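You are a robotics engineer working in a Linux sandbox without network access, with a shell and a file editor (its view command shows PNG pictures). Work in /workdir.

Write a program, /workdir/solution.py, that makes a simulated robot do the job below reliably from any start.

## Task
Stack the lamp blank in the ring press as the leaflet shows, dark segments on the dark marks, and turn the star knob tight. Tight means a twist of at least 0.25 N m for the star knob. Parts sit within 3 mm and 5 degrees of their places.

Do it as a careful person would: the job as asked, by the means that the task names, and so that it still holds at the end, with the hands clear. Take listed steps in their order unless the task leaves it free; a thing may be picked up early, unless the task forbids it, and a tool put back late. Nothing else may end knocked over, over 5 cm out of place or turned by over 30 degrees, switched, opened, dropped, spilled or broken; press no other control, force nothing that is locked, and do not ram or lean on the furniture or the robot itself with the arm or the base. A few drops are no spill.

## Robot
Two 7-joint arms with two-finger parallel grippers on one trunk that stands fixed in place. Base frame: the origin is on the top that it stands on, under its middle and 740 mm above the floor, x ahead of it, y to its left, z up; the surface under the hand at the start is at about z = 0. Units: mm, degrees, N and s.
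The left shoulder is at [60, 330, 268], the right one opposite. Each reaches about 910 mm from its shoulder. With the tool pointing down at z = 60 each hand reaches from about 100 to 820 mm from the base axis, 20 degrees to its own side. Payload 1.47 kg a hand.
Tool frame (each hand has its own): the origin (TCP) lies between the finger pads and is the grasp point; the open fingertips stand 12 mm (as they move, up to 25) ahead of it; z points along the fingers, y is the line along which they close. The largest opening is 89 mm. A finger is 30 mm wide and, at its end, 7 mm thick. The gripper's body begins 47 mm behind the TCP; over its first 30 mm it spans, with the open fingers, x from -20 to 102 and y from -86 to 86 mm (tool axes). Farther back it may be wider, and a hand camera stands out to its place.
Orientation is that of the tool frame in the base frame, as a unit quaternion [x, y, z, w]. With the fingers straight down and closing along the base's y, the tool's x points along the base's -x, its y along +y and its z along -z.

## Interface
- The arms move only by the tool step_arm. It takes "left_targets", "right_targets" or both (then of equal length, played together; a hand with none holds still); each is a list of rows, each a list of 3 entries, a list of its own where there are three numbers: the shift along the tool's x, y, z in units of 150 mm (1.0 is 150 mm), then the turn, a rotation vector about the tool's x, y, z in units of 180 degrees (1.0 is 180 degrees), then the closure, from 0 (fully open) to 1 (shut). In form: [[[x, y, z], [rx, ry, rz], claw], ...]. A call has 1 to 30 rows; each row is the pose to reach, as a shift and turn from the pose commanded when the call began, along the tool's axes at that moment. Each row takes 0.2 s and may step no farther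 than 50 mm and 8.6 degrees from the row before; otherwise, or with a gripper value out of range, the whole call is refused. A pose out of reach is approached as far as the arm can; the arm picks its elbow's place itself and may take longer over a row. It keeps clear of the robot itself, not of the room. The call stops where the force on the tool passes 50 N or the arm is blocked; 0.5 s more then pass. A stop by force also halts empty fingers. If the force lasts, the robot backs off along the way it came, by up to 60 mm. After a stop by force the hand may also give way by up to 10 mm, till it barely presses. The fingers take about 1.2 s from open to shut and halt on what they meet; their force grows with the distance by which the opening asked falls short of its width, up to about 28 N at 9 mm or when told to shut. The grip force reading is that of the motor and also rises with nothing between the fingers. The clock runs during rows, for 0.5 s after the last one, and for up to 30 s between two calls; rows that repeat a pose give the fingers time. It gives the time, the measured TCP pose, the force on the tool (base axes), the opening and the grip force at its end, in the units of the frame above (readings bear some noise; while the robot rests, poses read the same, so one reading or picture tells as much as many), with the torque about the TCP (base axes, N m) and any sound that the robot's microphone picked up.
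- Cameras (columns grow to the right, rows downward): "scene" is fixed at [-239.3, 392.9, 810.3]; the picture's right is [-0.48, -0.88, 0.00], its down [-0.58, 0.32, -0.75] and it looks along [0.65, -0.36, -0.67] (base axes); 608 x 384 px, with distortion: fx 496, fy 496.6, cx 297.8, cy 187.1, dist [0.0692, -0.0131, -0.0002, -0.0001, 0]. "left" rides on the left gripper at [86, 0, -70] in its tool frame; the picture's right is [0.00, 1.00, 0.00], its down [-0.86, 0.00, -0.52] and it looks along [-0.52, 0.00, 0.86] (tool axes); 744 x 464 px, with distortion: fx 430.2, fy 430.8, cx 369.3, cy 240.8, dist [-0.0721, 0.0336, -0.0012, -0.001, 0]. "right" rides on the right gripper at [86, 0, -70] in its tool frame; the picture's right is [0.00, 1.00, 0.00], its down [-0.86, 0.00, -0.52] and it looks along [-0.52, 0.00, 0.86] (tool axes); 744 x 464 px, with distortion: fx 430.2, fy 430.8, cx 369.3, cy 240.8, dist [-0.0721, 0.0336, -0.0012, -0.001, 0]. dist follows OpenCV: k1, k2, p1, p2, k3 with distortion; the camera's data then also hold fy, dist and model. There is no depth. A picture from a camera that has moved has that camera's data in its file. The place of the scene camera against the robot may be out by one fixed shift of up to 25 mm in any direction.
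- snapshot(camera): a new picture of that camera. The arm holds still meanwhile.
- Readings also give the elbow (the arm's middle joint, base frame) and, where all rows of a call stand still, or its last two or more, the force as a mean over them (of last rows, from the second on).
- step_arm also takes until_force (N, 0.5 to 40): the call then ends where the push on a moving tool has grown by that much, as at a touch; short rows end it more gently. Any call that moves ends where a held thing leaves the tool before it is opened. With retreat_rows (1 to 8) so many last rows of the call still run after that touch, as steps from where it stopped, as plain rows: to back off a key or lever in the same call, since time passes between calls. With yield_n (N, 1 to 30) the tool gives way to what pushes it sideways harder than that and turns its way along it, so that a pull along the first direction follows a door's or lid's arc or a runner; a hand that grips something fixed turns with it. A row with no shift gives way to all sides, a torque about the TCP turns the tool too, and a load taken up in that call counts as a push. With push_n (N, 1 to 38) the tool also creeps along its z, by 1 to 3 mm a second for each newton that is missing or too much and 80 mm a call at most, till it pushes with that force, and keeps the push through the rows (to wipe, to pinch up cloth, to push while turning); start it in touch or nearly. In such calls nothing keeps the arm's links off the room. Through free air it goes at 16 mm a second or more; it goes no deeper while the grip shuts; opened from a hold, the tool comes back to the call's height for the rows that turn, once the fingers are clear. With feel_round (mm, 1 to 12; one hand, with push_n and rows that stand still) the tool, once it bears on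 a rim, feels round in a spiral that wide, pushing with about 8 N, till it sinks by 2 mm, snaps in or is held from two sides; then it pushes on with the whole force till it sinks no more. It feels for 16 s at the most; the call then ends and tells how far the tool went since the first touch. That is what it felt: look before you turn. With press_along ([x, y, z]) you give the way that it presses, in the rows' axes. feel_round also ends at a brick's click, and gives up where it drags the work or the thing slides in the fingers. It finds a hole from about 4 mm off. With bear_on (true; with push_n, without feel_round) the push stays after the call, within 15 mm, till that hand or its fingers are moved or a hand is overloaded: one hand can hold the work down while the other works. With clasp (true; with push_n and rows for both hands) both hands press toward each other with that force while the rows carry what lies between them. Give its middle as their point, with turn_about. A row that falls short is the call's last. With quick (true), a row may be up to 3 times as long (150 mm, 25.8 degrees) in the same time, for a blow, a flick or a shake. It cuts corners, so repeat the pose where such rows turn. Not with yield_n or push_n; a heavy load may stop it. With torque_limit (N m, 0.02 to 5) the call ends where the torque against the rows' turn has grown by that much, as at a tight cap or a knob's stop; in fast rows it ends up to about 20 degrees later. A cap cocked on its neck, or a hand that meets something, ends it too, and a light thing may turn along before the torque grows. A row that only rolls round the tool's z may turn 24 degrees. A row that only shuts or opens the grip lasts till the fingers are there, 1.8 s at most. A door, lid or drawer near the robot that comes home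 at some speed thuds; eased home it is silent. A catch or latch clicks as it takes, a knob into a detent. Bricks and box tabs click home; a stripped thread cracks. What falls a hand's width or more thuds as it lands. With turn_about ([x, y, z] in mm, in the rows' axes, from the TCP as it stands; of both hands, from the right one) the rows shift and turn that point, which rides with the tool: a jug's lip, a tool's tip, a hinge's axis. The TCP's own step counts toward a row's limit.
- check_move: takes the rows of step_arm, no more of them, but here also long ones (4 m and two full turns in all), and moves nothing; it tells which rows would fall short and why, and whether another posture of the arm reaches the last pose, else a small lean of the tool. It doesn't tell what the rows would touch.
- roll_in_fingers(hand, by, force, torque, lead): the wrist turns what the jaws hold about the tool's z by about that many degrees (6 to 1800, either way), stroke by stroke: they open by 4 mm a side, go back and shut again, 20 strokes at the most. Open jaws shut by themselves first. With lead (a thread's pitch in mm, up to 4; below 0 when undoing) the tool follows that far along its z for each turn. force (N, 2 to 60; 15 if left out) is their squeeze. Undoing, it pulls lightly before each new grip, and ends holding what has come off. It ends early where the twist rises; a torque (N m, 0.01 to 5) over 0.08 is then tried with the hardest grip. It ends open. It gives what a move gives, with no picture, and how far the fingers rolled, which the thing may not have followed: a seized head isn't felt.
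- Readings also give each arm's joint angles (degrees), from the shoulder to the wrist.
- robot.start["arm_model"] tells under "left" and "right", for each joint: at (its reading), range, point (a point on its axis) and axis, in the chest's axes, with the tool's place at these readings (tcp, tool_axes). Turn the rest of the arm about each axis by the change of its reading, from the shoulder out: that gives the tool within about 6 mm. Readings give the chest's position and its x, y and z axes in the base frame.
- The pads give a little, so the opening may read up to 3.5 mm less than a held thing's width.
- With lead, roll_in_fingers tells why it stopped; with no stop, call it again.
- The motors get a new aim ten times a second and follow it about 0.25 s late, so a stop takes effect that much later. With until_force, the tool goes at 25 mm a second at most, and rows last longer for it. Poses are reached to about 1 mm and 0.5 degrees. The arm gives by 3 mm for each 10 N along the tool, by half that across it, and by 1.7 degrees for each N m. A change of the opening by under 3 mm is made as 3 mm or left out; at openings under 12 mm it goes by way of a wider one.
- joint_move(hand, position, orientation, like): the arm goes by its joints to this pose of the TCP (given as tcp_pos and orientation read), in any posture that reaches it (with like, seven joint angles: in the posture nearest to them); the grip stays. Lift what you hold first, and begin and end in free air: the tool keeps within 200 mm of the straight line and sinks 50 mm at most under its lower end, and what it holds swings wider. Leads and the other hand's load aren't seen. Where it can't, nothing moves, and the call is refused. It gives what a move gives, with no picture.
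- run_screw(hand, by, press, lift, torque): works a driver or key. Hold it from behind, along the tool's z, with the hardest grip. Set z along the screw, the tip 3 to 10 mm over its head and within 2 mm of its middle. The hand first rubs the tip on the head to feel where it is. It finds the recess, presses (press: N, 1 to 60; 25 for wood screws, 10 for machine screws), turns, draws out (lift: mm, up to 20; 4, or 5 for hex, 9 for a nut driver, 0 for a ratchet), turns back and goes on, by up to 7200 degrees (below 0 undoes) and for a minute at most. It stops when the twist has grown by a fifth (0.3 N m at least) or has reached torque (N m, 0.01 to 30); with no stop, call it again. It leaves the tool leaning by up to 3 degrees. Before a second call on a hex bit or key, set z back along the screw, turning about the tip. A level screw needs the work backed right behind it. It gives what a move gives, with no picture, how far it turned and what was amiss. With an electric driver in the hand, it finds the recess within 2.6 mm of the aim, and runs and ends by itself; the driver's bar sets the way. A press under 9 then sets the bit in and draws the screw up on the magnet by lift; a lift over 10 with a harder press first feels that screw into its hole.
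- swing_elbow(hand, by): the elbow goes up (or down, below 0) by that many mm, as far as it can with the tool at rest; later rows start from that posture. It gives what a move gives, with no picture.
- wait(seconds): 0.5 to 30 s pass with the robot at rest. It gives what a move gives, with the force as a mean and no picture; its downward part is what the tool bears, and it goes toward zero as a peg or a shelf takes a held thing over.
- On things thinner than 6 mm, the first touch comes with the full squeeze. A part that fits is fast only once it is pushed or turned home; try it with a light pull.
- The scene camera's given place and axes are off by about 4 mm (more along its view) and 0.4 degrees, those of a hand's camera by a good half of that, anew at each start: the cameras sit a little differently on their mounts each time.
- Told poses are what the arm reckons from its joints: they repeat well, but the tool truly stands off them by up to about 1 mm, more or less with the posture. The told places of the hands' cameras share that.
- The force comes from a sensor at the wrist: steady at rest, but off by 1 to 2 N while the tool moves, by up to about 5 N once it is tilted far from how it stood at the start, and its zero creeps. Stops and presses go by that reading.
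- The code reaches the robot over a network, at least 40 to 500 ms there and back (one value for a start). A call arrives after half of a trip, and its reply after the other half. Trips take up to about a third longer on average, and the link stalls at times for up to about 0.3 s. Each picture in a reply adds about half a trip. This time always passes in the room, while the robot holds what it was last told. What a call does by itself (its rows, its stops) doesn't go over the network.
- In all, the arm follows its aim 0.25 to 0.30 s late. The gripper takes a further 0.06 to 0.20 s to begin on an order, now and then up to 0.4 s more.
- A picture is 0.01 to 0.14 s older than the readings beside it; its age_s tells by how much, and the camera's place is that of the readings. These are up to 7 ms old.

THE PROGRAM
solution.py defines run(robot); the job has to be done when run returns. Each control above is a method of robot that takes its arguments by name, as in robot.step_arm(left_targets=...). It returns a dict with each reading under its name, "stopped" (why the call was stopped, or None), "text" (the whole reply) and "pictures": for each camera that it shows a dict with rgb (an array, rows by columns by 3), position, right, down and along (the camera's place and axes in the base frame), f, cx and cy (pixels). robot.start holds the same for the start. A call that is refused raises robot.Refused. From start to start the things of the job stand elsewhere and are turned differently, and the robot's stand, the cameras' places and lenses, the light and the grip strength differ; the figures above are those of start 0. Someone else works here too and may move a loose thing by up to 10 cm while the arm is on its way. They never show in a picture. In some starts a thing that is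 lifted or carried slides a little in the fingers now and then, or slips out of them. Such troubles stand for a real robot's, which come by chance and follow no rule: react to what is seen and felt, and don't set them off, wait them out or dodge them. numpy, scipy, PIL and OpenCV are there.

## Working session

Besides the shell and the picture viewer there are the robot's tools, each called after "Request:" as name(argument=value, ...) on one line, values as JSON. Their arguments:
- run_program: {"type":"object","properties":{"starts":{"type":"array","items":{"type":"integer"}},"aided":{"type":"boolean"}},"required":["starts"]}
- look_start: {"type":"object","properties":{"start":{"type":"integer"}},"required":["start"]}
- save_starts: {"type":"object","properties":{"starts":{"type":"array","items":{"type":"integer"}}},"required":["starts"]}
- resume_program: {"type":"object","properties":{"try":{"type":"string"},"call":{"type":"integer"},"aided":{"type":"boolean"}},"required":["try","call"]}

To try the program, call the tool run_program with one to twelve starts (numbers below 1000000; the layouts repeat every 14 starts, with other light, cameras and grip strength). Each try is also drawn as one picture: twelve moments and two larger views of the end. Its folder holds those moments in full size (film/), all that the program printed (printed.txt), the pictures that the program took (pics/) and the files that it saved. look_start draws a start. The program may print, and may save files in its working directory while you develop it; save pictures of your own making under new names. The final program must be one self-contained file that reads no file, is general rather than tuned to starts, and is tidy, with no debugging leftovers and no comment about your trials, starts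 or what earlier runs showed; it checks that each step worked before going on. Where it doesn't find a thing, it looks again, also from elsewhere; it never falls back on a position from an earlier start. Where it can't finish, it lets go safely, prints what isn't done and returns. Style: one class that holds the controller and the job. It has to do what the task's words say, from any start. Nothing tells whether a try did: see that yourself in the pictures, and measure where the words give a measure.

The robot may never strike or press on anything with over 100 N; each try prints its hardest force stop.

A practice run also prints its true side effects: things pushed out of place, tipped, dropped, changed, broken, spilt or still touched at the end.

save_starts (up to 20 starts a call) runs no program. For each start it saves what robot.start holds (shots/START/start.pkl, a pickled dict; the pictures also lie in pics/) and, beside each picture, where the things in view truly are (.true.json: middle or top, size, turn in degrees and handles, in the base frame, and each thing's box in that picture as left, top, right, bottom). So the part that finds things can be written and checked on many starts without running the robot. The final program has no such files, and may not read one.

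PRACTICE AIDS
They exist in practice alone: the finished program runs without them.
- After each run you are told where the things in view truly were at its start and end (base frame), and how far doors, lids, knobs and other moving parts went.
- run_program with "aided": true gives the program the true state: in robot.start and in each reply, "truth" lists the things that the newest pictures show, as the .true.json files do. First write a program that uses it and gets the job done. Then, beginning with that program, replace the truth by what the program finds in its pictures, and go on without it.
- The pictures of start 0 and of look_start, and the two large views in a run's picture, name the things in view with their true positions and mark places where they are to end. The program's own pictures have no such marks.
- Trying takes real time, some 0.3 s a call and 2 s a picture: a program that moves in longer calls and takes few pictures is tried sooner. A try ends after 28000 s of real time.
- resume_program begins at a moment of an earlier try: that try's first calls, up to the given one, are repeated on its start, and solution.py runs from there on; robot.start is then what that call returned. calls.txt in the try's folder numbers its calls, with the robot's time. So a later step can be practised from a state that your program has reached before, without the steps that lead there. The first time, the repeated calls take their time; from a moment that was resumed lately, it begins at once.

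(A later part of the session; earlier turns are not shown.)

```bash
cd /workdir && cat src/g_work.py
```

```text
    # ------------------------------------------------------------ looking

    def look(self, hand, picture=None):
        """A new view from a hand's camera, with balanced colours and the robot masked out."""
        view = make_view(picture or self.robot.snapshot(camera=hand)['pictures'][hand], hand, self.tool(hand))
        view.frame = view.told @ twist_pose(self.mounts[hand])
        view.rgb /= self.grey[hand]
        hide_robot(view, *({one: reading(one) for one in HANDS} for reading in (self.joints, self.tool, self.opening)))
        return view

    def look_round(self):
        """Four views from each hand; only the last joint turns, since the room isn't known yet."""
        views = []
        for hand in HANDS:
            joints = self.joints(hand)
            views.append(self.look(hand))
            for roll in sorted(wrap(joints[6] + np.array([90, 180, 270])), key=lambda angle: abs(angle - joints[6])):
                self.swing(hand, np.r_[joints[:6], np.clip(roll, -155, 155)])
                views.append(self.look(hand))
            grey = table_grey(views[-4:])
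            self.grey[hand] = self.grey[hand] * grey
            for view in views[-4:]:
                view.rgb /= grey
        return views

    def survey(self):
        """Finds the press, calibrates the cameras on it, and finds the leaflet, the walls and the parts."""
        for _ in range(3):
            views = self.look_round()
            press = find_press(views)
            if press is not None:
                break
            for hand in HANDS:
                self.slide(hand, raised(self.tool(hand), 60), until_force=8)
        else:
            raise RuntimeError('the press was not found')
        masks = [mask_without(view, press_solids(press)[2:]) for view in views]
        press, self.mounts = fit_mounts(views, masks, press, self.opening('left'))
        self.press = raised(press, -press[2, 3])
        self.card = find_card(views, [mask_without(view, press_solids(self.press)) for view in views])
        masks = [mask_without(view, press_solids(self.press) + self.card_bodies(), 6) for view in views]
        self.sides = find_table(views, masks, self.press)
        self.unseen = self.open_places()
        self.take_stock(views)

    def open_places(self):
        """A grid over all of the table where a part could lie."""
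        points = level_grid(self.press, 900, 30, 10).reshape(-1, 3)
        bodies = press_solids(self.press) + self.card_bodies() + PEDESTALS['left'] + PEDESTALS['right'] + TRUNK
        room = np.min([gap_to(body, points) for body in bodies] + [inside_table(self.press, self.sides, points)], 0)
        reach = np.min([norm(points[:, :2] - SHOULDER[hand][:2]) for hand in HANDS], 0)
        return points[(room > 12) & (reach < 900)]

    def take_stock(self, views):
        """Brings the list of loose parts up to date with what some views show."""
        hidden = press_solids(self.press) + self.stack_bodies() + self.card_bodies()
        masks = [table_mask(view, mask_without(view, hidden, 3), self.press, self.sides) for view in views]
        if self.held:
            blank_part(views, masks, self.held.kind, self.tool(self.held.hand) @ self.held.frame, 12)
        probes = self.unseen[:, None] + box_corners((-22, -22, -10), (22, 22, 16))
        for view, mask in zip(views, masks):
            seen = (sample(mask, project(view, probes)) > 0).mean(1) > 0.8 if len(probes) else np.zeros(0, bool)
            probes = probes[~seen | (norm(probes[:, 0] - view.frame[:3, 3]) > 750)]
        self.unseen = probes.mean(1) - (0, 0, 3)
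        for part in sorted(self.loose, key=lambda part: norm(part.frame[:3, 3] - views[0].frame[:3, 3])):
            self.check_part(part, views[0], masks[0])
            if any(part is other for other in self.loose):
                blank_part(views, masks, part.kind, part.frame, 4)
        for part in find_parts(views, masks):
            if all(apart(part.frame, other.frame) > 28 for other in self.loose):
                part.seen_from, part.seen_in = min(norm(view.frame[:3, 3] - part.frame[:3, 3]) for view in views), views[0].told
                self.loose.append(part)

    def check_part(self, part, view, mask):
        """Corrects a loose part's place by a view, or forgets the part if the view shows that it is gone."""
        shown, distance = share_shown(view, mask, part.kind, part.frame), norm(view.frame[:3, 3] - part.frame[:3, 3])
        if shown > 0.45 and distance < 520:
            found = find_again(view, mask, part)
            if found and (distance < max(part.seen_from, 260) or apart(found.frame, part.frame) > 6):
                part.frame, part.seen_from, part.seen_in = found.frame, distance, view.told
            elif not found and shown > 0.9 and distance < 400:
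                self.forget(part)

    def forget(self, part):
        self.loose = [other for other in self.loose if other is not part]
        self.suspect(part.frame[:3, 3], 170)

    def suspect(self, place, radius):
        """Marks the table round a place as to be looked at again."""
        points = self.open_places()
        near = norm(points[:, :2] - place[:2]) < radius
        self.unseen = np.vstack([self.unseen[norm(self.unseen[:, :2] - place[:2]) >= radius], points[near]])
        self.last_loss = place

    def search(self):
        """Looks at a part of the table that hasn't been seen, first near the place where a thing went missing."""
        if len(self.unseen) == 0:
            self.unseen = self.open_places()
        centre = self.press[:3, 3] if self.last_loss is None else self.last_loss
        crowd = np.exp(-(norm(self.unseen[:, None] - self.unseen) / 110) ** 2).sum(1)
        target = self.unseen[np.argmax(np.sqrt(crowd) * np.exp(-norm(self.unseen - centre) / 220))]
        plans = [(hand, options) for hand in HANDS for options in [self.plan_view(hand, target)] if options]
        for hand, options in sorted(plans, key=lambda plan: plan[1].cost.min()):
            if self.travel(hand, options) is not None:
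                self.take_stock([self.look(hand)])
                break
        self.unseen = self.unseen[norm(self.unseen - target) > 50]

    def plan_view(self, hand, target):
        """Options for looking at a point of the table with nothing in between."""
        other, tools, start = HANDS[hand == 'left'], [], self.random.uniform(0, 30)
        bodies = TRUNK + PEDESTALS['left'] + PEDESTALS['right'] + self.card_bodies() + self.stack_bodies()
        its_centres, its_radii = all_balls(other, self.joints(other), self.carried(other))
        for yaw in np.arange(start, 360, 30):
            for lean in (5, 31, 55):
                axes = tool_axes(yaw, lean)
                eye = target - 330 * axes @ CAMERA_AXIS
                sight = np.linspace(target, eye, 14)[1:]
                if min(gap_to(body, sight).min() for body in bodies) > 8 and (norm(sight[:, None] - its_centres) > its_radii).all():
                    tools.append(pose(eye - axes @ CAMERA_PLACE, axes))
        options = self.approaches(hand, [[tool] for tool in tools], self.opening(hand), [])
        if options:
            sights = np.linspace(target, [carry(tools[k], CAMERA_PLACE) for k in options.index], 14, axis=1)[:, 1:-3]
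            gaps = norm(sights[:, :, None] - arm_balls(hand, options.joints)[:, None]) - ARM_BALLS[:, 4]
            options.cost += 4 * np.maximum(40 - gaps.min((1, 2)), 0)
        return options

    # ------------------------------------------------------------ handling parts

    def holds(self):
        return -5 < self.opening(self.held.hand) - self.held.width < 3

    def touch_down(self, hand, goal, force=4.0):
        """Lowers the tool to a little under a pose, the last of the way slowly, till it touches.
        Gives how far above the pose it stopped."""
        if self.tool(hand)[2, 3] < goal[2, 3] + 13 or self.slide(hand, raised(goal, 11), step=4, until_force=force + 4):
            self.slide(hand, raised(goal, -3.5), step=1.2, until_force=force)
        return self.tool(hand)[2, 3] - goal[2, 3]

    def feel_round(self, hand, width):
        """Lets the held part, which bears on a rim, feel for its way down."""
        rows = [[[0, 0, 0], [0, 0, 0], self.closure[hand]]] * 5
        self.state = self.robot.step_arm(**{hand + '_targets': rows}, push_n=8, feel_round=width,
                                         press_along=list(-self.tool(hand)[2, :3]))

    def lift_to(self, hand, z):
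        self.slide(hand, raised(self.tool(hand), z - self.tool(hand)[2, 3]), step=12)

    def pick(self, plan):
        """Takes a part as planned, after a last look at it; tells whether the hand holds it."""
        hand, part, grip = plan.hand, plan.part, plan.grip
        self.set_jaws(hand, grip.width + plan.play)
        if self.travel(hand, plan) is None:
            return False
        view = self.look(hand)
        self.take_stock([view])
        if part.seen_in is not view.told:
            self.forget(part)
            return False
        hover = self.tool(hand)
        tool = min((part.frame @ flat_pose(0, 0, yaw) @ grip.tool for yaw in symmetries(part.kind, 2)),
                   key=lambda tool: turn_between(tool, hover))
        bodies = self.neighbours(part) + self.stack_bodies()
        if apart(tool, hover) > 18 or turn_between(tool, hover) > 14 or hand_gap(
                [raised(tool, HOVER), tool], hand_points(self.opening(hand)), bodies) < 1:
            return False
        self.slide(hand, raised(tool, 40))
        if self.slide(hand, tool, step=4, until_force=6):
            self.set_jaws(hand, 0)
            self.held = Record(hand=hand, kind=part.kind, frame=inverse(self.tool(hand)) @ part.frame, width=grip.width)
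            self.held.frame[1, 3] = inverse(grip.tool)[1, 3]
            self.held.first = self.held.frame
            if self.holds():
                self.loose = [other for other in self.loose if other is not part]
            else:
                self.held = None
                self.set_jaws(hand, grip.width + plan.play)
        self.lift_to(hand, tool[2, 3] + HOVER)
        return self.held is not None and self.check_hold() is not None

    def check_hold(self):
        """Looks how the held part lies in the fingers. Gives the view, or None if the part is gone."""
        hand = self.held.hand
        if not self.holds():
            self.held = None
            self.suspect(self.tool(hand)[:3, 3], 250)
            self.set_jaws(hand, 60)
            return None
        view = self.look(hand)
        frame = fit_hold(view, self.held.kind, self.held.frame)
        self.held.frame = self.held.frame if frame is None else frame
        return view

    def sight_press(self, view):
        """The press as a near view shows it, which is what counts for a part seen in the same view.
        The mean of these sightings becomes the press's known place."""
        mask = mask_without(view, press_solids(self.press)[2:])
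        blank_part([view], [mask], self.held.kind, self.tool(self.held.hand) @ self.held.frame, 6)
        for part in self.stack:
            blank_part([view], [mask], part.kind, part.frame, 5)
        frame, share, count = fit_edges([view], [mask], press_edges(), self.press, ON_TABLE_NEAR, (8, 6, 4, 3, 2, 2))
        if share < 0.5 or count < 25:
            return self.press
        self.sightings.append(frame[:2, 3])
        self.press = flat_pose(*np.median(self.sightings, 0), yaw_of(self.press))
        return frame

    def aim(self, over):
        """Holds the part at a pose and looks, until its hold is known. Gives the last view, or None if it is gone."""
        for _ in range(3):
            hold = self.held.frame
            self.slide(self.held.hand, over @ inverse(hold))
            view = self.check_hold()
            if view is None or moved_by(hold, self.held.frame) < 3:
                break
        return view

    def seat_segment(self, seat):
        """Touches the fence with the held segment, then lowers it into the pocket; it has to sink by the fence's height."""
        hand, rim = self.held.hand, FENCE_TOP - PLATE_TOP
        outside, inside = (seat @ pose((out, 0, 0)) @ inverse(self.held.frame) for out in (6, 0))
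        self.slide(hand, raised(outside, 32))
        level = self.touch_down(hand, raised(outside, rim), 3)
        if level > 8:
            return False
        self.slide(hand, raised(outside, level + rim + 3), raised(inside, level + rim + 3), step=1.5, until_force=8)
        if self.touch_down(hand, raised(inside, level)) > 3:
            self.feel_round(hand, 3)
        return self.tool(hand)[2, 3] < inside[2, 3] + level + 3

    def find_rod(self, seat, depth):
        """Lowers the held part till the rod stands that deep in its hole; tells whether it does."""
        hand = self.held.hand
        tip = raised(seat, ROD_TOP - seat[2, 3]) @ inverse(self.held.frame)
        self.slide(hand, raised(tip, 7))
        if not self.slide(hand, raised(tip, -depth - 3), step=1.2, until_force=3):
            self.feel_round(hand, 4)
        return self.tool(hand)[2, 3] < tip[2, 3] - depth

    def thread_on(self, seat):
        """Puts the held part over the rod and lowers it onto the stack."""
        hand = self.held.hand
        if not self.find_rod(seat, 5):
            return False
        z = (seat @ inverse(self.held.frame))[2, 3]
        for _ in range(3):
            if self.touch_down(hand, raised(self.tool(hand), z - self.tool(hand)[2, 3])) < 3.5:
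                return True
            self.feel_round(hand, 2)
        return False

    def screw_on(self, seat):
        """Starts the held knob on the rod with one stroke; tells whether it then withstands a light pull."""
        hand = self.held.hand
        self.roll(hand, -STROKE / 2 - self.wound(hand))
        knob = self.tool(hand) @ self.held.frame
        tip = shifted(self.tool(hand), (*seat[:2, 3], ROD_TOP) - knob[:3, 3])
        self.slide(hand, raised(tip, 7))
        if self.touch_down(hand, raised(tip, -4), 3) > 2.7:
            self.feel_round(hand, 4)
        if abs(self.tool(hand)[2, 3] - tip[2, 3] + 2.5) > 5:
            return False
        self.roll(hand, STROKE, push_n=4)
        z = self.tool(hand)[2, 3]
        self.slide(hand, raised(self.tool(hand), 11), step=0.8, until_force=4)
        return self.tool(hand)[2, 3] < z + 4

    def new_stroke(self, hand, place):
        """Lets go of the knob, winds the hand back by whole faces of the knob and grips again at a place."""
        self.set_jaws(hand, KINDS['star knob'].width + 12)
        self.roll(hand, -30 * round((STROKE / 2 + self.wound(hand)) / 30))
        self.slide(hand, pose(place, tool_axes(yaw_of(self.tool(hand)) + 180)))
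        self.set_jaws(hand, 0)

    def tighten(self, hand):
        """Runs the knob down the rod stroke by stroke, and turns it till it resists well over the twist asked."""
        self.held, place, twists = None, self.tool(hand)[:3, 3], [0.55, 0.55, 0.45, 0.45, 0.35]
        for _ in range(20):
            self.new_stroke(hand, place)
            start = self.wound(hand)
            self.roll(hand, STROKE, torque_limit=0.15)
            place[2] -= THREAD_PITCH * (self.wound(hand) - start) / 360
            if self.state['stopped'] and twists:
                self.new_stroke(hand, place)
                self.state = self.robot.roll_in_fingers(hand=hand, by=90, torque=twists.pop(0), lead=THREAD_PITCH)
                if 'twist' in (self.state['stopped'] or ''):
                    return
        raise RuntimeError('the star knob did not get tight')

    def let_go(self, hand, width, z):
        """Opens the fingers and lifts them to a height."""
        self.held = None
        self.set_jaws(hand, width + 12)
        self.lift_to(hand, z)

    def carry_to(self, spot):
        """Carries the held part over a spot or, with none given, over a seat. Gives that place, or None."""
        options = self.plan_put(self.held.hand, self.held.kind, self.held.frame, self.held.width, spot)
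        index = options and self.travel(self.held.hand, options)
        return None if index is None else options.places[options.index[index]]

    def put_in(self):
        """Takes the held part to its seat; if it doesn't go in, it is still held."""
        hand, kind = self.held.hand, self.held.kind
        seat = self.carry_to(None)
        if seat is None:
            return
        back, over, in_press = self.tool(hand), self.way_in(kind, seat)[1], inverse(self.press) @ seat
        if kind == 'star knob':
            self.make_way(hand, np.array([np.r_[self.joints(hand)[:6], roll] for roll in (-100, 0, 100)]))
        for _ in range(2):
            view = self.aim(over)
            if view is None or moved_by(self.held.first, self.held.frame) > (5 if kind == 'star knob' else 12):
                break
            height = self.tool(hand)[2, 3]
            if 'segment' in kind:
                fitted = self.seat_segment(self.sight_press(view) @ in_press)
            else:
                fitted = self.screw_on(seat) if kind == 'star knob' else self.thread_on(seat)
            if fitted and self.holds():
                if kind == 'star knob':
                    self.tighten(hand)
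                self.let_go(hand, KINDS[kind].width, height)
                self.verify(hand, kind, self.press @ in_press)
                self.stack.append(Record(kind=kind, frame=self.press @ in_press))
                break
            self.lift_to(hand, height)
        self.slide(hand, pose(back[:3, 3], self.tool(hand)[:3, :3]))

    def verify(self, hand, kind, seat):
        view = self.look(hand)
        frame, share, count = fit_edges([view], [mask_without(view, press_solids(self.press)[2:])], part_edges(kind), seat,
                                        (4, 4, 2, 1, 1, 8), (9, 6, 4, 3, 2, 2), faint=True)
        return [inverse(seat) @ frame, share, count]

    def set_down(self, spots):
        """Puts the held part on the table, at the first of some spots that the arm gets to."""
        hand, kind = self.held.hand, self.held.kind
        for spot in spots:
            place = self.carry_to(spot)
            if place is not None:
                if self.aim(raised(place, 45)) is not None:
                    height = self.tool(hand)[2, 3] + HOVER - 45
                    self.touch_down(hand, place @ inverse(self.held.frame))
                    self.let_go(hand, self.held.width, height)
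                    self.loose.append(Record(kind=kind, frame=place, seen_from=300, seen_in=None))
                return
        raise RuntimeError(f'no place was found for the {kind}')

    # ------------------------------------------------------------ the whole job

    def next_part(self):
        kind = ORDER[len(self.stack)]
        parts = [part for part in self.loose if part.kind == kind]
        if not parts:
            return self.search()
        plan = self.plan_transfer(parts)
        if plan is None:
            raise RuntimeError(f'no grip was found for a {kind}')
        if self.pick(plan) and plan.spot is None:
            self.put_in()
        if self.held:
            others = self.spots(self.held, [self.held.hand], self.held.hand)
            self.set_down(others if plan.spot is None else [plan.spot] + others)

    def build(self):
        for _ in range(70):
            if len(self.stack) == len(ORDER):
                return
            self.next_part()
        raise RuntimeError('too many tries')

    def stand_back(self):
        """Takes the hands away from the press."""
        for hand in HANDS:
            if norm(self.tool(hand)[:3, 3] - carry(self.press, (0, 0, ROD_TOP))) < 200:
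                self.travel(hand, self.rests(hand))

    def run(self):
        try:
            self.survey()
            self.build()
            self.stand_back()
        except RuntimeError as problem:
            print(f'Not done: {problem}.')


def run(robot):
    LampBlankJob(robot).run()
```

```bash
cd /workdir && cat src/b_vis.py src/c_fit.py
```

```text
# ---------------------------------------------------------------- pictures

def make_view(picture, hand, tool):
    """A hand camera's picture with the camera's lens and its told pose, tied to the pose of the tool."""
    left, _, right = np.linalg.svd(np.array([picture['right'], picture['down'], picture['along']], float).T)
    told = pose(carry(tool, CAMERA_PLACE), left @ right)
    rgb = cv2.GaussianBlur(picture['rgb'].astype(np.float32), (0, 0), 0.7)
    return Record(hand=hand, tool=tool, told=told, frame=told, rgb=rgb, clear=np.ones(rgb.shape[:2], np.uint8),
                  lens=np.array([picture['f'], picture['fy']]), centre=np.array([picture['cx'], picture['cy']]),
                  dist=np.array(picture['dist'], float))


def project(view, points):
    """Pixels of points; what is behind the camera or far off its axis lands far outside the picture."""
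    local = (np.asarray(points, float) - view.frame[:3, 3]) @ view.frame[:3, :3]
    depth = np.maximum(local[..., 2], 1e-3)
    x, y = local[..., 0] / depth, local[..., 1] / depth
    squared = x * x + y * y
    k1, k2, p1, p2 = view.dist[:4]
    capped = np.minimum(squared, 1.5)
    gain = 1 + k1 * capped + k2 * capped ** 2
    bent = np.stack([x * gain + (2 * p1 * x * y + p2 * (squared + 2 * x * x)) * (squared < 1.5),
                     y * gain + (p1 * (squared + 2 * y * y) + 2 * p2 * x * y) * (squared < 1.5)], -1)
    return np.clip(bent * view.lens + view.centre, -2e4, 2e4)


def on_level(view, pixels, z):
    """Where the rays of pixels meet the level z."""
    matrix = np.array([[view.lens[0], 0, view.centre[0]], [0, view.lens[1], view.centre[1]], [0, 0, 1]])
    flat = cv2.undistortPoints(np.asarray(pixels, float).reshape(-1, 1, 2), matrix, view.dist).reshape(-1, 2)
    rays = at_height(flat, 1.0) @ view.frame[:3, :3].T
    return view.frame[:3, 3] + rays * (z - view.frame[2, 3]) / np.minimum(rays[:, 2:], -1e-3)


def sample(image, pixels):
    """Image values at pixels of shape (..., 2), zero outside."""
    grid = np.asarray(pixels, np.float32)
    grid = grid.reshape(-1, grid.shape[-2], 2)
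    return cv2.remap(image, grid[..., 0], grid[..., 1], cv2.INTER_LINEAR).reshape(np.shape(pixels)[:-1] + image.shape[2:])


def level_grid(frame, half, step, z):
    """A square of points round a flat pose; columns run along its x and rows along its y."""
    line = np.arange(-round(half / step), round(half / step) + 1) * step
    x, y = np.meshgrid(line, line)
    return carry(frame, np.stack([x, y, np.full_like(x, z - frame[2, 3])], -1))


def blank_out(view, mask, corners, rim=0):
    """Clears the outline of a convex body from a mask."""
    corners = corners[(corners - view.frame[:3, 3]) @ view.frame[:3, 2] > 10]
    if len(corners) > 2:
        hull = cv2.convexHull(project(view, corners).astype(np.int32))
        cv2.fillConvexPoly(mask, hull, 0)
        if rim:
            cv2.polylines(mask, [hull], True, 0, 2 * rim)


def mask_without(view, bodies, rim=2):
    mask = view.clear.copy()
    for body in bodies:
        for piece in split_lengthwise(body):
            blank_out(view, mask, solid_corners(piece), rim)
    return mask


def split_lengthwise(body):
    """Cuts a long solid into pieces, so that those behind a camera can be left out."""
    axis = int(np.argmax(body.half))
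    count, along = int(np.ceil(max(body.half[axis], 1) / 60)), np.eye(3)[axis]
    half = body.half * (1 - along * (1 - 1 / count))
    return [solid(body.frame @ pose(along * half * (2 * k + 1 - count)), half, body.radius) for k in range(count)]


def hide_robot(view, joints, tools, openings):
    """Takes the arms, the grippers and the trunk out of a view's mask."""
    ball = np.vstack([at_height(circle(np.cos(a), 10), np.sin(a)) for a in np.radians([-70, -35, 0, 35, 70])])
    view.clear = mask_without(view, TRUNK + PEDESTALS['left'] + PEDESTALS['right'], 4)
    for hand in HANDS:
        own = hand == view.hand
        for centre, radius, link in zip(arm_balls(hand, joints[hand]), ARM_BALLS[:, 4], BALL_LINK):
            if not (own and link == 5):
                blank_out(view, view.clear, centre + ball * (radius + 4))
        for box in finger_boxes(openings[hand]) + ([] if own else BODY_BOXES):
            blank_out(view, view.clear, carry(tools[hand], box_corners(*box)), 4)
    view.clear[[0, 1, -2, -1]] = view.clear[:, [0, 1, -2, -1]] = 0


def table_grey(views):
    """The commonest colour in a camera's pictures, which is the table's."""
    colours = np.log(np.vstack([view.rgb[::6, ::6][view.clear[::6, ::6] > 0] for view in views]) + 1)
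    spread = np.c_[colours[:, 0] - colours[:, 1], colours[:, 2] - colours[:, 1], colours[:, 1] / 6] / 0.03
    seeds = spread[::len(spread) // 150]
    middle = seeds[np.argmax([(norm(spread - seed) < 1).sum() for seed in seeds])]
    for _ in range(5):
        near = norm(spread - middle) < 1.5
        middle = spread[near].mean(0)
    return np.exp(colours[near].mean(0)).astype(np.float32)


def tones(rgb):
    """Brightness and warmth (red over blue) of balanced colours."""
    return rgb.mean(-1), (rgb[..., 0] - rgb[..., 2]) / (rgb[..., 0] + rgb[..., 2] + 0.08)


def ramp(values, low, high):
    return np.clip((values - low) / (high - low), 0, 1)


def mosaic(views, images, masks, points):
    """The mean of the views' images at points, and the number of views that show each."""
    total = count = 0
    for view, image, mask in zip(views, images, masks):
        pixels = project(view, points)
        seen = sample(mask, pixels).astype(np.float32)
        total, count = total + (sample(image, pixels).T * seen.T).T, count + seen
    return (total.T / np.maximum(count, 1).T).T, count


# ---------------------------------------------------------------- fitting shapes to the edges in pictures

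def edges_of(outline, z, spacing, contrast=(0, 0, 0), side=0):
    """Points along a counter-clockwise outline, as rows of place, direction, outward normal, contrast and side.

    The contrast is the colour inside less that outside, zero where it is unknown. The side tells when the edge is
    used: 1 where the wall under it faces the camera, -1 where it faces away, 0 always.
    """
    rows = []
    for start, end in zip(outline, np.roll(outline, -1, 0)):
        length = norm(end - start)
        count, (x, y) = max(1, int(length / spacing)), (end - start) / length
        rows += [(*(start + (end - start) * (k + 1) / (count + 1)), z, x, y, 0, y, -x, 0, *contrast, side)
                 for k in range(count)]
    return np.array(rows)


def carry_edges(frame, edges):
    axes = frame[:3, :3].T
    return np.c_[carry(frame, edges[:, :3]), edges[:, 3:6] @ axes, edges[:, 6:9] @ axes, edges[:, 9:]]


def press_edges():
    marks = [edges_of(trapezium(47, 73, 2) @ turn(2, 90 * k)[:2, :2].T, PLATE_TOP, 3, (-0.6, -0.6, -0.5)) for k in range(4)]
    marks = np.vstack(marks)
    marks = marks[np.abs((marks[:, :2] * marks[:, 3:5]).sum(1)) > 0.9 * norm(marks[:, :2])]
    pale = (-0.2, 0.1, 0.97)
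    return np.vstack([marks, edges_of(octagon(HUB_APOTHEM), FENCE_TOP, 4, pale, -1),
                      edges_of(octagon(FENCE_INNER)[::-1], FENCE_TOP, 6, pale, -1),
                      edges_of(octagon(FENCE_OUTER), FENCE_TOP, 6, pale, -1),
                      edges_of(oblong(*PLATE_HALF), PLATE_TOP, 8, (0.8, 0.4, -0.45), -1)])


def finger_edges(opening):
    """The tips of the pads and of the fingers, in tool axes."""
    tip, dark = fingertip(opening), (-0.58, -0.58, -0.58)
    rows = [(x, side * opening / 2, tip - 2.6, 1, 0, 0, 0, -side, 0, *dark, 0) for side in (1, -1) for x in range(-11, 12, 2)]
    rows += [(15, side * (opening / 2 + y), tip - 1.5, 0, 1, 0, 0, 0, 1, *dark, 0) for side in (1, -1) for y in np.linspace(3, 6, 8)]
    return np.array(rows)


def part_edges(kind):
    """The upper edges of a part, and the lower ones where their walls show."""
    rows = []
    for outline, bottom, top in prisms(kind)[-1:] if kind == 'star knob' else prisms(kind):
        rows += [edges_of(outline, top, 2.5), edges_of(outline, bottom, 5, side=1)]
    if 'segment' not in kind:
        rows.append(edges_of(circle(7 if kind == 'star knob' else HOLE_RADIUS, 20), KINDS[kind].height, 2.5))
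    return np.vstack(rows)


def edge_offsets(view, mask, frame, edges, reach, faint=False):
    """Looks for each edge point within reach pixels. Gives the points found, the change of their picture's
    place per mm of shift, and how many pixels off they were seen; also how many points were looked for."""
    points, along, outward, contrast, side = np.split(carry_edges(frame, edges), (3, 6, 9, 12), 1)
    sight = view.frame[:3, 3] - points
    facing = (sight * outward).sum(1) / norm(sight)
    pixels = project(view, points)
    slope = np.stack([project(view, points + step) - pixels for step in np.eye(3) * 0.1], -1) / 0.1
    normal = np.einsum('nij,nj->ni', slope, along)[:, ::-1] * (1, -1)
    normal *= np.sign(np.einsum('ni,nij,nj->n', normal, slope, outward))[:, None] / (norm(normal)[:, None] + 1e-9)
    steps = np.arange(-reach - 1.5, reach + 1.51, 0.5)
    trace = pixels[:, None] + normal[:, None] * steps[:, None]
    used = (sample(mask, trace).min(1) > 0) & np.choose(side[:, 0].astype(int) + 1, [facing < 0.02, True, facing > 0.15])
    if not used.any():
        return np.zeros((0, 3)), np.zeros((0, 3)), np.zeros(0), 0
    profile, contrast = sample(view.rgb, trace[used]), contrast[used]
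    drop = (profile[:, :-4] - profile[:, 4:]) / np.sqrt(profile.mean((1, 2), keepdims=True) + 0.05)
    strength = np.where(contrast.any(1)[:, None], np.einsum('nsc,nc->ns', drop, contrast), norm(drop))
    middle, steps = strength[:, 1:-1], steps[3:-3]
    peaks = (middle >= strength[:, :-2]) & (middle >= strength[:, 2:]) & (middle > (0.02 if faint else 0.07))
    best = (peaks * np.sqrt(np.abs(middle)) * np.exp(-0.7 * (steps / reach) ** 2)).argmax(1)
    rows = np.arange(len(best))
    before, peak, after = (strength[rows, best + k] for k in range(3))
    offset = steps[best] + 0.25 * (before - after) / np.minimum(before - 2 * peak + after, -1e-6)
    found = peaks[rows, best]
    return points[used][found], np.einsum('ni,nij->nj', normal, slope)[used][found], offset[found], int(used.sum())


def motion_rows(frame, points, slopes):
    """Pixels per mm and per degree of a motion of the points along and about a frame's axes."""
    return np.c_[slopes @ frame[:3, :3], np.radians(np.cross(points - frame[:3, 3], slopes)) @ frame[:3, :3]]


def robust_step(rows, offsets, so_far, spread, scale):
    """Least squares that distrusts large offsets and keeps the whole change near zero by its spread."""
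    step, pull = np.zeros(len(spread)), 1 / np.asarray(spread, float) ** 2
    for softness in (3, 2, 1, 1):
        weight = 1 / (1 + ((offsets - rows @ step) / (scale * softness)) ** 2) ** 2
        step = np.linalg.solve((rows.T * weight) @ rows + np.diag(pull), (rows.T * weight) @ offsets - pull * so_far)
    return step


# How far a thing may be off along and about its axes.
ON_TABLE = (8, 8, 1e-3, 1e-3, 1e-3, 15)
ON_TABLE_NEAR = (3, 3, 1, 1e-3, 1e-3, 1)
HELD_FAST, HELD_LOOSELY = (1, 0.7, 1, 0.02, 0.1, 0.02), (3, 0.7, 3, 0.02, 3, 0.02)


def fit_edges(views, masks, edges, frame, spread=ON_TABLE, reaches=(6, 4, 3, 2, 2), faint=False):
    """Moves a shape onto its edges. Gives its pose, the share of its edge points that agree and their number."""
    change, agreeing, sought = np.zeros(6), 0, 0
    for reach in reaches:
        moved = frame @ twist_pose(change)
        found = [edge_offsets(view, mask, moved, edges, reach, faint) for view, mask in zip(views, masks)]
        points, slopes, offsets = (np.concatenate([item[k] for item in found]) for k in range(3))
        rows = motion_rows(moved, points, slopes)
        step = robust_step(rows, offsets, change, spread, 0.5 + 0.25 * reach)
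        change += step
        agreeing, sought = int((np.abs(offsets - rows @ step) < 1.2).sum()), sum(item[3] for item in found)
    return frame @ twist_pose(change), agreeing / max(sought, 1), agreeing


def fit_mounts(views, masks, press, opening):
    """Fits the press and the two cameras' mounts to the press and the fingertips in all views together.
    Each view may see the press shifted a little."""
    edges, tips = press_edges(), finger_edges(opening)
    spread = np.r_[ON_TABLE_NEAR, np.tile([1.0, 1.0, 1.0, 0.1, 0.1, 0.1], 2), np.full(3 * len(views), 0.12)]
    change = np.zeros(len(spread))
    for reach, near_reach in ((7, 20), (6, 12), (4, 7), (3, 4), (2, 3), (2, 2)):
        moved, blocks, all_offsets = press @ twist_pose(change[:6]), [], []
        for k, (view, mask) in enumerate(zip(views, masks)):
            mount, own = slice(6, 12) if view.hand == 'left' else slice(12, 18), slice(18 + 3 * k, 21 + 3 * k)
            view.frame = view.told @ twist_pose(change[mount])
            for movable, (points, slopes, offsets, _) in enumerate((
                    edge_offsets(view, np.ones_like(mask), view.tool, tips, near_reach),
                    edge_offsets(view, mask, shifted(moved, change[own]), edges, reach))):
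                block = np.zeros((len(offsets), len(change)))
                block[:, :6], block[:, own] = movable * motion_rows(moved, points, slopes), movable * slopes
                block[:, mount] = -motion_rows(view.frame, points, slopes)
                blocks.append(block)
                all_offsets.append(offsets)
        change += robust_step(np.vstack(blocks), np.concatenate(all_offsets), change, spread, 0.5 + 0.25 * near_reach)
    return press @ twist_pose(change[:6]), {'left': change[6:12], 'right': change[12:18]}


def find_press(views):
    """The press as the best match of its top in the views' common picture of that level, or None."""
    step, origin = 3.0, flat_pose(250, 0)
    points = level_grid(origin, 810, step, PLATE_TOP)
    picture, count = mosaic(views, [view.rgb for view in views], [view.clear for view in views], points)
    picture = np.where(count[..., None] > 0, picture, 1).astype(np.float32)
    best = (0.45, None)
    for yaw in range(-90, 90, 5):
        top = np.ones((91, 91, 3), np.float32)
        wood, plastic, mark = (1.5, 1.3, 0.8), (1.45, 1.4, 1.3), (0.5, 0.42, 0.36)
        layers = [(oblong(*PLATE_HALF), 0, wood), (octagon(FENCE_OUTER), 0, plastic),
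                  (octagon(FENCE_INNER), 0, wood), (octagon(HUB_APOTHEM), 0, plastic)]
        layers += [(trapezium(47, 73, 2), 90 * k, mark) for k in range(4)]
        for outline, angle, colour in layers:
            corners = outline @ turn(2, yaw + angle)[:2, :2].T / step + 45
            cv2.fillPoly(top, [np.round(corners * 16).astype(np.int32)], colour, shift=4)
        _, score, _, (column, row) = cv2.minMaxLoc(cv2.matchTemplate(picture, top, cv2.TM_CCOEFF_NORMED))
        if score > best[0]:
            best = (score, flat_pose(*points[row + 45, column + 45, :2], yaw))
    return best[1]
```

```bash
cd /workdir && cat src/d_find.py
```

```text
# ---------------------------------------------------------------- finding things

def paper_image(view):
    """Rises from the table, the floor and the walls to the leaflet's paper; its print is mostly closed over."""
    bright, warm = tones(cv2.blur(view.rgb, (3, 3)))
    paper = np.log(bright + 0.1) + 3 * np.minimum(warm, 0.12 - warm)
    return cv2.GaussianBlur(cv2.morphologyEx(paper, cv2.MORPH_CLOSE, np.ones((9, 9), np.uint8)), (0, 0), 3)


def card_edges(panels, spacing):
    """The outlines of the leaflet's face and, for two panels, of its foot, less the fold between them."""
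    edges = []
    for panel in card_solids(np.eye(4))[:panels]:
        rows = edges_of(oblong(*panel.half[:2]), 0, spacing, (0, 0.3, 0.9))
        edges.append(carry_edges(panel.frame, rows[(rows[:, 4] < 0.5) | (panels == 1)]))
    return np.vstack(edges)


def find_card(views, masks):
    """The leaflet's pose, standing on its foot or pitched like a tent; None if it isn't seen."""
    images = [paper_image(view) for view in views]
    masks = [cv2.erode(mask, np.ones((15, 15), np.uint8)) for mask in masks]
    step, rim, half, origin, slopes, guesses = 8.0, 46, 776.0, flat_pose(250, 0), {}, []
    for pitch, panels in ((0.0, 1), (258.0, 2)):
        rest, edges = pose(axes=turn(1, pitch)), card_edges(panels, 30)
        rest = raised(rest, 7 - carry(rest, edges[:, :3])[:, 2].min())
        points = carry(rest, edges[:, :3])
        inward = np.where(np.abs(edges[:, 4:5]) > 0.5, (1, 0, 0), (0, 1, 0)) * np.sign(points.mean(0) - points)
        for z in set(points[:, 2].round()):
            grid, total, count = level_grid(origin, half + rim * step, step, z), 0, 0
            for view, image, mask in zip(views, images, masks):
                pixels = project(view, grid)
                slope, seen = np.array(np.gradient(sample(image, pixels))[::-1]), sample(mask, pixels).astype(np.float32)
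                total, count = total + seen * slope / (np.hypot(*slope) + 0.05), count + seen
            slopes[z] = total / (count + 0.5)
        size, scores = round(2 * half / step) + 1, []
        for yaw in range(0, 360, 3):
            total = np.zeros((size, size), np.float32)
            for (x, y, z), (dx, dy, _) in zip(points @ turn(2, yaw).T, (inward @ turn(2, yaw).T).astype(np.float32)):
                row, column = round(y / step) + rim, round(x / step) + rim
                slope = slopes[z.round()][:, row:row + size, column:column + size]
                total += dx * slope[0] + dy * slope[1]
            _, score, _, (column, row) = cv2.minMaxLoc(total / len(points))
            scores.append((score, origin @ flat_pose(column * step - half, row * step - half, yaw) @ rest))
        guesses += sorted(scores, key=lambda item: -item[0])[:3]
    fits = [(score, *refit_card(views, masks, guess, (12, 9, 6, 4, 3, 2, 2))) for score, guess in guesses]
    _, frame, share, count = max(fits, key=lambda fit: fit[0] * fit[2] * fit[3] / (fit[3] + 40))
    return frame if share > 0.5 and count > 50 else None


def refit_card(views, masks, frame, reaches):
    """Moves the leaflet onto its edges; only where it stands on its foot is it taken to lie flat."""
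    if tilt_of(frame) < 3:
        return fit_edges(views, masks, card_edges(1, 8), frame, ON_TABLE, reaches)
    return fit_edges(views, masks, card_edges(2, 8), frame, (8, 8, 8, 1, 2, 4), reaches)


def find_table(views, masks, press):
    """For each of the press's four sides, how far off the table ends and whether a wall may stand there."""
    images, step, sides = [tones(view.rgb)[1] for view in views], 3.0, []
    distances = np.arange(150, 1100, step)
    for k in range(4):
        x, y = np.meshgrid(distances, np.arange(-600, 601, 6.0))
        warm, count = mosaic(views, images, masks, carry(press @ flat_pose(0, 0, 90 * k), np.stack([x, y, 0 * x], -1)))
        usable = (count[:, :-6] > 0) & (count[:, 6:] > 0) & (np.abs(warm[:, :-6]) < 0.05)
        rises = (usable & (warm[:, 6:] - warm[:, :-6] > 0.05)).sum(0)
        edges = np.flatnonzero((rises > 0.55 * usable.sum(0)) & (rises >= 10))
        if len(edges):
            index = int(np.mean(edges[edges < edges[0] + 8])) + 3
            band = np.s_[usable[:, index - 3], index + 5:index + 50]
            beyond = warm[band][count[band] > 0]
            sides.append((distances[index], len(beyond) < 400 or np.percentile(beyond, 35) > 0.15))
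        else:
            sides.append((distances[np.flatnonzero(usable.sum(0) >= 20).max(initial=0) + 6], True))
    return sides


def side_solids(press, sides):
    """The walls, as thick slabs beyond the table's edges."""
    return [solid(press @ flat_pose(0, 0, 90 * k) @ pose((distance + 502, 0, 0)), (500, 3000, 3000))
            for k, (distance, wall) in enumerate(sides) if wall]


def inside_table(press, sides, points):
    """How far inside the table's edges points lie."""
    local = carry(inverse(press), points)
    return np.min([distance - local @ turn(2, 90 * k)[:, 0] for k, (distance, _) in enumerate(sides)], 0)


def wood_image(view):
    """1 where a view shows wood, 0 where it shows the grey table."""
    bright, warm = tones(view.rgb)
    return ramp(warm + 0.08 * ramp(bright, 1.3, 1.7), 0.07, 0.15)


def stencil(view, kind, frame, step, half):
    """A part's silhouette as a view shows it on the level of its top, on a square grid round the part."""
    out, top, eye = np.zeros((2 * half + 1,) * 2, np.uint8), frame[2, 3] + KINDS[kind].height, view.frame[:3, 3]
    for outline, bottom, upper in prisms(kind):
        rims = [carry(frame, at_height(outline, z)) for z in (bottom, upper)]
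        rims = [(eye + (rim - eye) * (top - eye[2]) / (rim[:, 2:] - eye[2]) - frame[:3, 3])[:, :2] for rim in rims]
        for share in np.linspace(0, 1, 5):
            corners = (rims[0] * share + rims[1] * (1 - share)) / step + half
            cv2.fillPoly(out, [np.round(corners * 16).astype(np.int32)], 1, shift=4)
    return out


def match_part(view, image, mask, kind, near, slack):
    """The best place of a part's silhouette in a view's part image, within slack of a flat pose."""
    size = norm(prisms(kind)[0][0]).max() + 38
    step = size / 45
    centre = flat_pose(*near[:2, 3], z=near[2, 3])
    points = level_grid(centre, size + slack, step, near[2, 3] + KINDS[kind].height)
    pixels = project(view, points)
    patch = (sample(image, pixels) - 0.5) * sample(mask, pixels)
    best = (-1, near)
    for yaw in range(0, 360, 15) if 'segment' in kind else (0,):
        inside = stencil(view, kind, centre @ flat_pose(0, 0, yaw), step, 45)
        around = cv2.dilate(inside, cv2.getStructuringElement(cv2.MORPH_ELLIPSE, (9, 9))) - inside
        rim = inside - cv2.erode(inside, np.ones((7, 7), np.uint8))
        pattern = (inside / inside.sum() + rim / rim.sum()) / 2 - around / around.sum()
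        _, score, _, (column, row) = cv2.minMaxLoc(cv2.matchTemplate(patch, pattern.astype(np.float32), cv2.TM_CCORR))
        if score > best[0]:
            best = (score, flat_pose(*points[row + 45, column + 45, :2], yaw, near[2, 3]))
    return best


def top_colour(views, masks, kind, frame):
    """The middle colour of a part's top, or None where no view shows it."""
    outline, _, top = prisms(kind)[0 if kind == 'shoulder disc' else -1]
    points = carry(frame, np.vstack([at_height(outline * share, top) for share in (0.55, 0.7, 0.8)]))
    colours = np.vstack([sample(view.rgb, project(view, points))[sample(mask, project(view, points)) > 0]
                         for view, mask in zip(views, masks)])
    return np.median(colours, 0) if len(colours) >= len(points) / 2 else None


def colour_fits(kind, colour):
    if colour is None:
        return False
    red, green, blue = colour
    found = (colour.mean(), (red - green) / (red + green + 0.08), (green - blue) / (green + blue + 0.08))
    return all(low <= value <= high for value, (low, high) in zip(found, KINDS[kind].colour))


def footprint(view, z, step):
    """A grid on the level z over what a view shows, as far as that is near enough to be of use."""
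    height, width = view.clear.shape
    rim = on_level(view, [(x, y) for x in (0, width / 2, width) for y in (0, height)], z)[:, :2]
    rim = np.clip(rim, view.frame[:2, 3] - 750, view.frame[:2, 3] + 750)
    return level_grid(flat_pose(*(rim.min(0) + rim.max(0)) / 2), np.ptp(rim, axis=0).max() / 2, step, z)


def ring_mean(image, inner, outer, step):
    line = np.arange(-int(outer / step), int(outer / step) + 1) * step
    radius = np.hypot(*np.meshgrid(line, line))
    ring = ((radius >= inner) & (radius <= outer)).astype(np.float32)
    return cv2.filter2D(image, -1, ring / ring.sum())


def spot_guesses(view, mask, kind, z=0.0):
    """Places of the washer by its dark hole, or of the knob by the orange dot on black."""
    step, points = 2.0, footprint(view, z + KINDS[kind].height, 2.0)
    pixels = project(view, points)
    bright, warm = tones(sample(view.rgb, pixels))
    seen = ring_mean(sample(mask, pixels).astype(np.float32), 0, 12, step) > 0.9
    if kind == 'washer':
        face = ring_mean(bright, 8, 14, step)
        uneven = np.sqrt(np.abs(ring_mean(bright ** 2, 8, 14, step) - face ** 2))
        score = (face - ring_mean(bright, 0, 3, step) - 2 * uneven) / (face + 0.1) * (ring_mean(warm, 8, 14, step) < 0.16)
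    else:
        score = 1.5 * (ring_mean(warm, 0, 5, step) - ring_mean(warm, 10, 17, step)) * (ring_mean(bright, 10, 17, step) < 0.7)
    score = (score * seen).astype(np.float32)
    peaks = np.argwhere((score > 0.17) & (score == cv2.dilate(score, np.ones((15, 15), np.uint8))))
    peaks = sorted(peaks, key=lambda peak: -score[tuple(peak)])[:4]
    return [[(kind, flat_pose(*points[tuple(peak)][:2], yaw, z)) for yaw in ((0,) if kind == 'washer' else (0, 15, 30, 45))]
            for peak in peaks]


def blob_guesses(view, image, mask, kinds):
    """For each patch of wood in a view, the kinds whose colour and silhouette it has, with their places."""
    patches = cv2.morphologyEx((image > 0.5).astype(np.uint8) * mask, cv2.MORPH_OPEN, np.ones((5, 5), np.uint8))
    guesses = []
    for outline in cv2.findContours(patches, cv2.RETR_EXTERNAL, cv2.CHAIN_APPROX_SIMPLE)[0]:
        rim = on_level(view, outline[:, 0], 15)[:, :2].astype(np.float32)
        centre, radius = cv2.minEnclosingCircle(rim)
        if cv2.contourArea(rim) < 600 or radius > 220:
            continue
        matches = []
        for kind in kinds:
            size = norm(prisms(kind)[0][0]).max()
            if radius > 0.7 * size:
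                score, frame = match_part(view, image, mask, kind, flat_pose(*centre), abs(radius - size) + 12)
                if score > 0.45 and colour_fits(kind, top_colour([view], [mask], kind, frame)):
                    matches.append((score, kind, frame))
        guesses.append([(kind, frame) for score, kind, frame in matches if score > max(matches)[0] - 0.15])
    return guesses


def confirm(views, masks, guesses):
    """The best of some guesses at one thing once they are fitted to all views, or None if none holds."""
    fits = []
    for kind, frame in guesses:
        near = min(norm(view.frame[:3, 3] - frame[:3, 3]) for view in views) < 280
        frame, share, count = fit_edges(views, masks, part_edges(kind), frame, reaches=(11, 8) * int(near) + (5, 4, 3, 2, 2))
        if share > 0.5 and count > 25 and colour_fits(kind, top_colour(views, masks, kind, frame)):
            fits.append(Record(kind=kind, frame=frame, share=share, count=count))
    return max(fits, key=lambda fit: fit.share, default=None)


def find_parts(views, masks):
    """All parts that lie flat on the table in the unmasked regions of the views."""
    parts, masks = [], [mask.copy() for mask in masks]
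    for view, mask in zip(views, masks):
        image, known = wood_image(view), -1
        while known < len(parts):
            known = len(parts)
            for guesses in (blob_guesses(view, image, mask, WOODEN) + spot_guesses(view, mask, 'washer')
                            + spot_guesses(view, mask, 'star knob')):
                part = confirm(views, masks, guesses)
                if part and all(apart(part.frame, other.frame) > 28 for other in parts):
                    parts.append(part)
                    blank_part(views, masks, part.kind, part.frame)
    return parts


def blank_part(views, masks, kind, frame, rim=2):
    for view, mask in zip(views, masks):
        for outline, bottom, top in prisms(kind):
            blank_out(view, mask, carry(frame, np.vstack([at_height(outline, bottom), at_height(outline, top)])), rim)


def share_shown(view, mask, kind, frame):
    """How much of a part's top lies in a view's mask."""
    outline, _, top = prisms(kind)[0 if kind == 'shoulder disc' else -1]
    points = np.vstack([at_height(outline * share, top) for share in (0.4, 0.7, 1.0)])
    return (sample(mask, project(view, carry(frame, points))) > 0).mean()


def find_again(view, mask, part):
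    """A known part near the place where it was last seen, or None."""
    guesses = [(part.kind, part.frame)]
    if part.kind in WOODEN:
        guesses.append((part.kind, match_part(view, wood_image(view), mask, part.kind, part.frame, 16)[1]))
    else:
        guesses += [guess for group in spot_guesses(view, mask, part.kind) for guess in group
                    if apart(guess[1], part.frame) < 20]
    return confirm([view], [mask], guesses)


def ridge_images(view):
    """For eight directions in a view, where the colour steps sharply across that direction, even in shadow."""
    logs, ridges = np.log(view.rgb + 0.05), []
    slope_x, slope_y = cv2.Sobel(logs, -1, 1, 0) / 8, cv2.Sobel(logs, -1, 0, 1) / 8
    across, down = np.meshgrid(np.arange(-6, 7), np.arange(-6, 7))
    for x, y in circle(1, 16)[:8]:
        line = np.exp(-((across * x + down * y) / 0.7) ** 2 - ((across * y - down * x) / 4) ** 2)
        step = norm(cv2.filter2D(float(x) * slope_x + float(y) * slope_y, -1, line / line.sum()))
        ridges.append(ramp(step / (cv2.GaussianBlur(step, (0, 0), 2.5) + 0.006), 0.7, 1.35))
    return np.array(ridges)


def ridge_scores(view, ridges, edges, frames):
    """For each of some poses of a shape, how much of its edges lies on ridges that run the same way."""
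    pixels = project(view, np.einsum('fij,nj->fni', frames[:, :3, :3], edges[:, :3]) + frames[:, None, :3, 3])
    middle = frames[len(frames) // 2]
    along = project(view, carry(middle, edges[:, :3] + edges[:, 3:6])) - project(view, carry(middle, edges[:, :3]))
    direction = np.round(np.arctan2(-along[:, 0], along[:, 1]) / (np.pi / 8)).astype(int) % 8
    return sum(sample(ridges[k], pixels[:, direction == k]).sum(1) for k in set(direction)) / len(edges)


def fit_hold(view, kind, in_tool):
    """A held part's pose in tool axes, or None; between the pads it can only have slid and swivelled."""
    outline, _, top = prisms(kind)[-1]
    edges = [edges_of(outline, top, 2.5)]
    if 'segment' not in kind:
        edges += [edges_of(circle(7, 16), top, 3)] if kind == 'star knob' else [
            edges_of(circle(HOLE_RADIUS, 16), z, 3) for z in (0, top)]
    centre = carry(in_tool, (0, 0, top / 2))
    sight = centre - CAMERA_PLACE
    pivot = pose(centre, turn(1, np.degrees(np.arctan2(sight[0], sight[2]))))
    edges, ridges = carry_edges(inverse(pivot) @ in_tool, np.vstack(edges)), ridge_images(view)
    changes = np.stack(np.meshgrid(np.arange(-12, 12.1, 0.4), np.arange(-8, 18.1, 1), np.arange(-24, 24.1, 3)), -1).reshape(-1, 3)
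    frames = np.tile(np.eye(4), (len(changes), 1, 1))
    frames[:, :3, :3], frames[:, 0, 3], frames[:, 2, 3] = turn(1, changes[:, 2]), changes[:, 0], changes[:, 1]
    frames = view.tool @ pivot @ frames
    wide = [cv2.dilate(ridge, np.ones((3, 3), np.uint8)) for ridge in ridges]
    scores = ridge_scores(view, wide, edges, frames) - 0.03 * norm(changes / (3, 6, 8))
    fits = []
    for spread in [HELD_FAST] + [HELD_LOOSELY] * 5:
        index = np.argmin(norm(changes)) if spread is HELD_FAST else np.argmax(scores)
        frame = fit_edges([view], [np.ones_like(view.clear)], edges, frames[index], spread, (4, 3, 2, 2), faint=True)[0]
        change = inverse(view.tool @ pivot) @ frame
        doubt = 0.03 * norm([change[0, 3] / 3, change[2, 3] / 6, tilt_of(change) / 8]) + 0.16 * (spread is HELD_LOOSELY)
        fits.append((ridge_scores(view, ridges, edges, frame[None])[0] - doubt, pivot @ change @ inverse(pivot) @ in_tool))
        if spread is HELD_LOOSELY:
            scores[norm((changes - changes[index]) / (1, 2.5, 7)) < 1] = -1
    score, frame = max(fits, key=lambda fit: fit[0])
    return frame if score > 0.3 else None


def table_mask(view, mask, press, sides):
    """Limits a mask to the table."""
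    height, width = mask.shape
    columns, rows = np.meshgrid(np.arange(2, width, 4), np.arange(2, height, 4))
    points = on_level(view, np.stack([columns, rows], -1), 0)
    inside = (inside_table(press, sides, points) > 12) & (norm(points - view.frame[:3, 3]) < 1000)
    return mask * cv2.resize(inside.reshape(rows.shape).astype(np.uint8), (width, height), interpolation=cv2.INTER_NEAREST)
```

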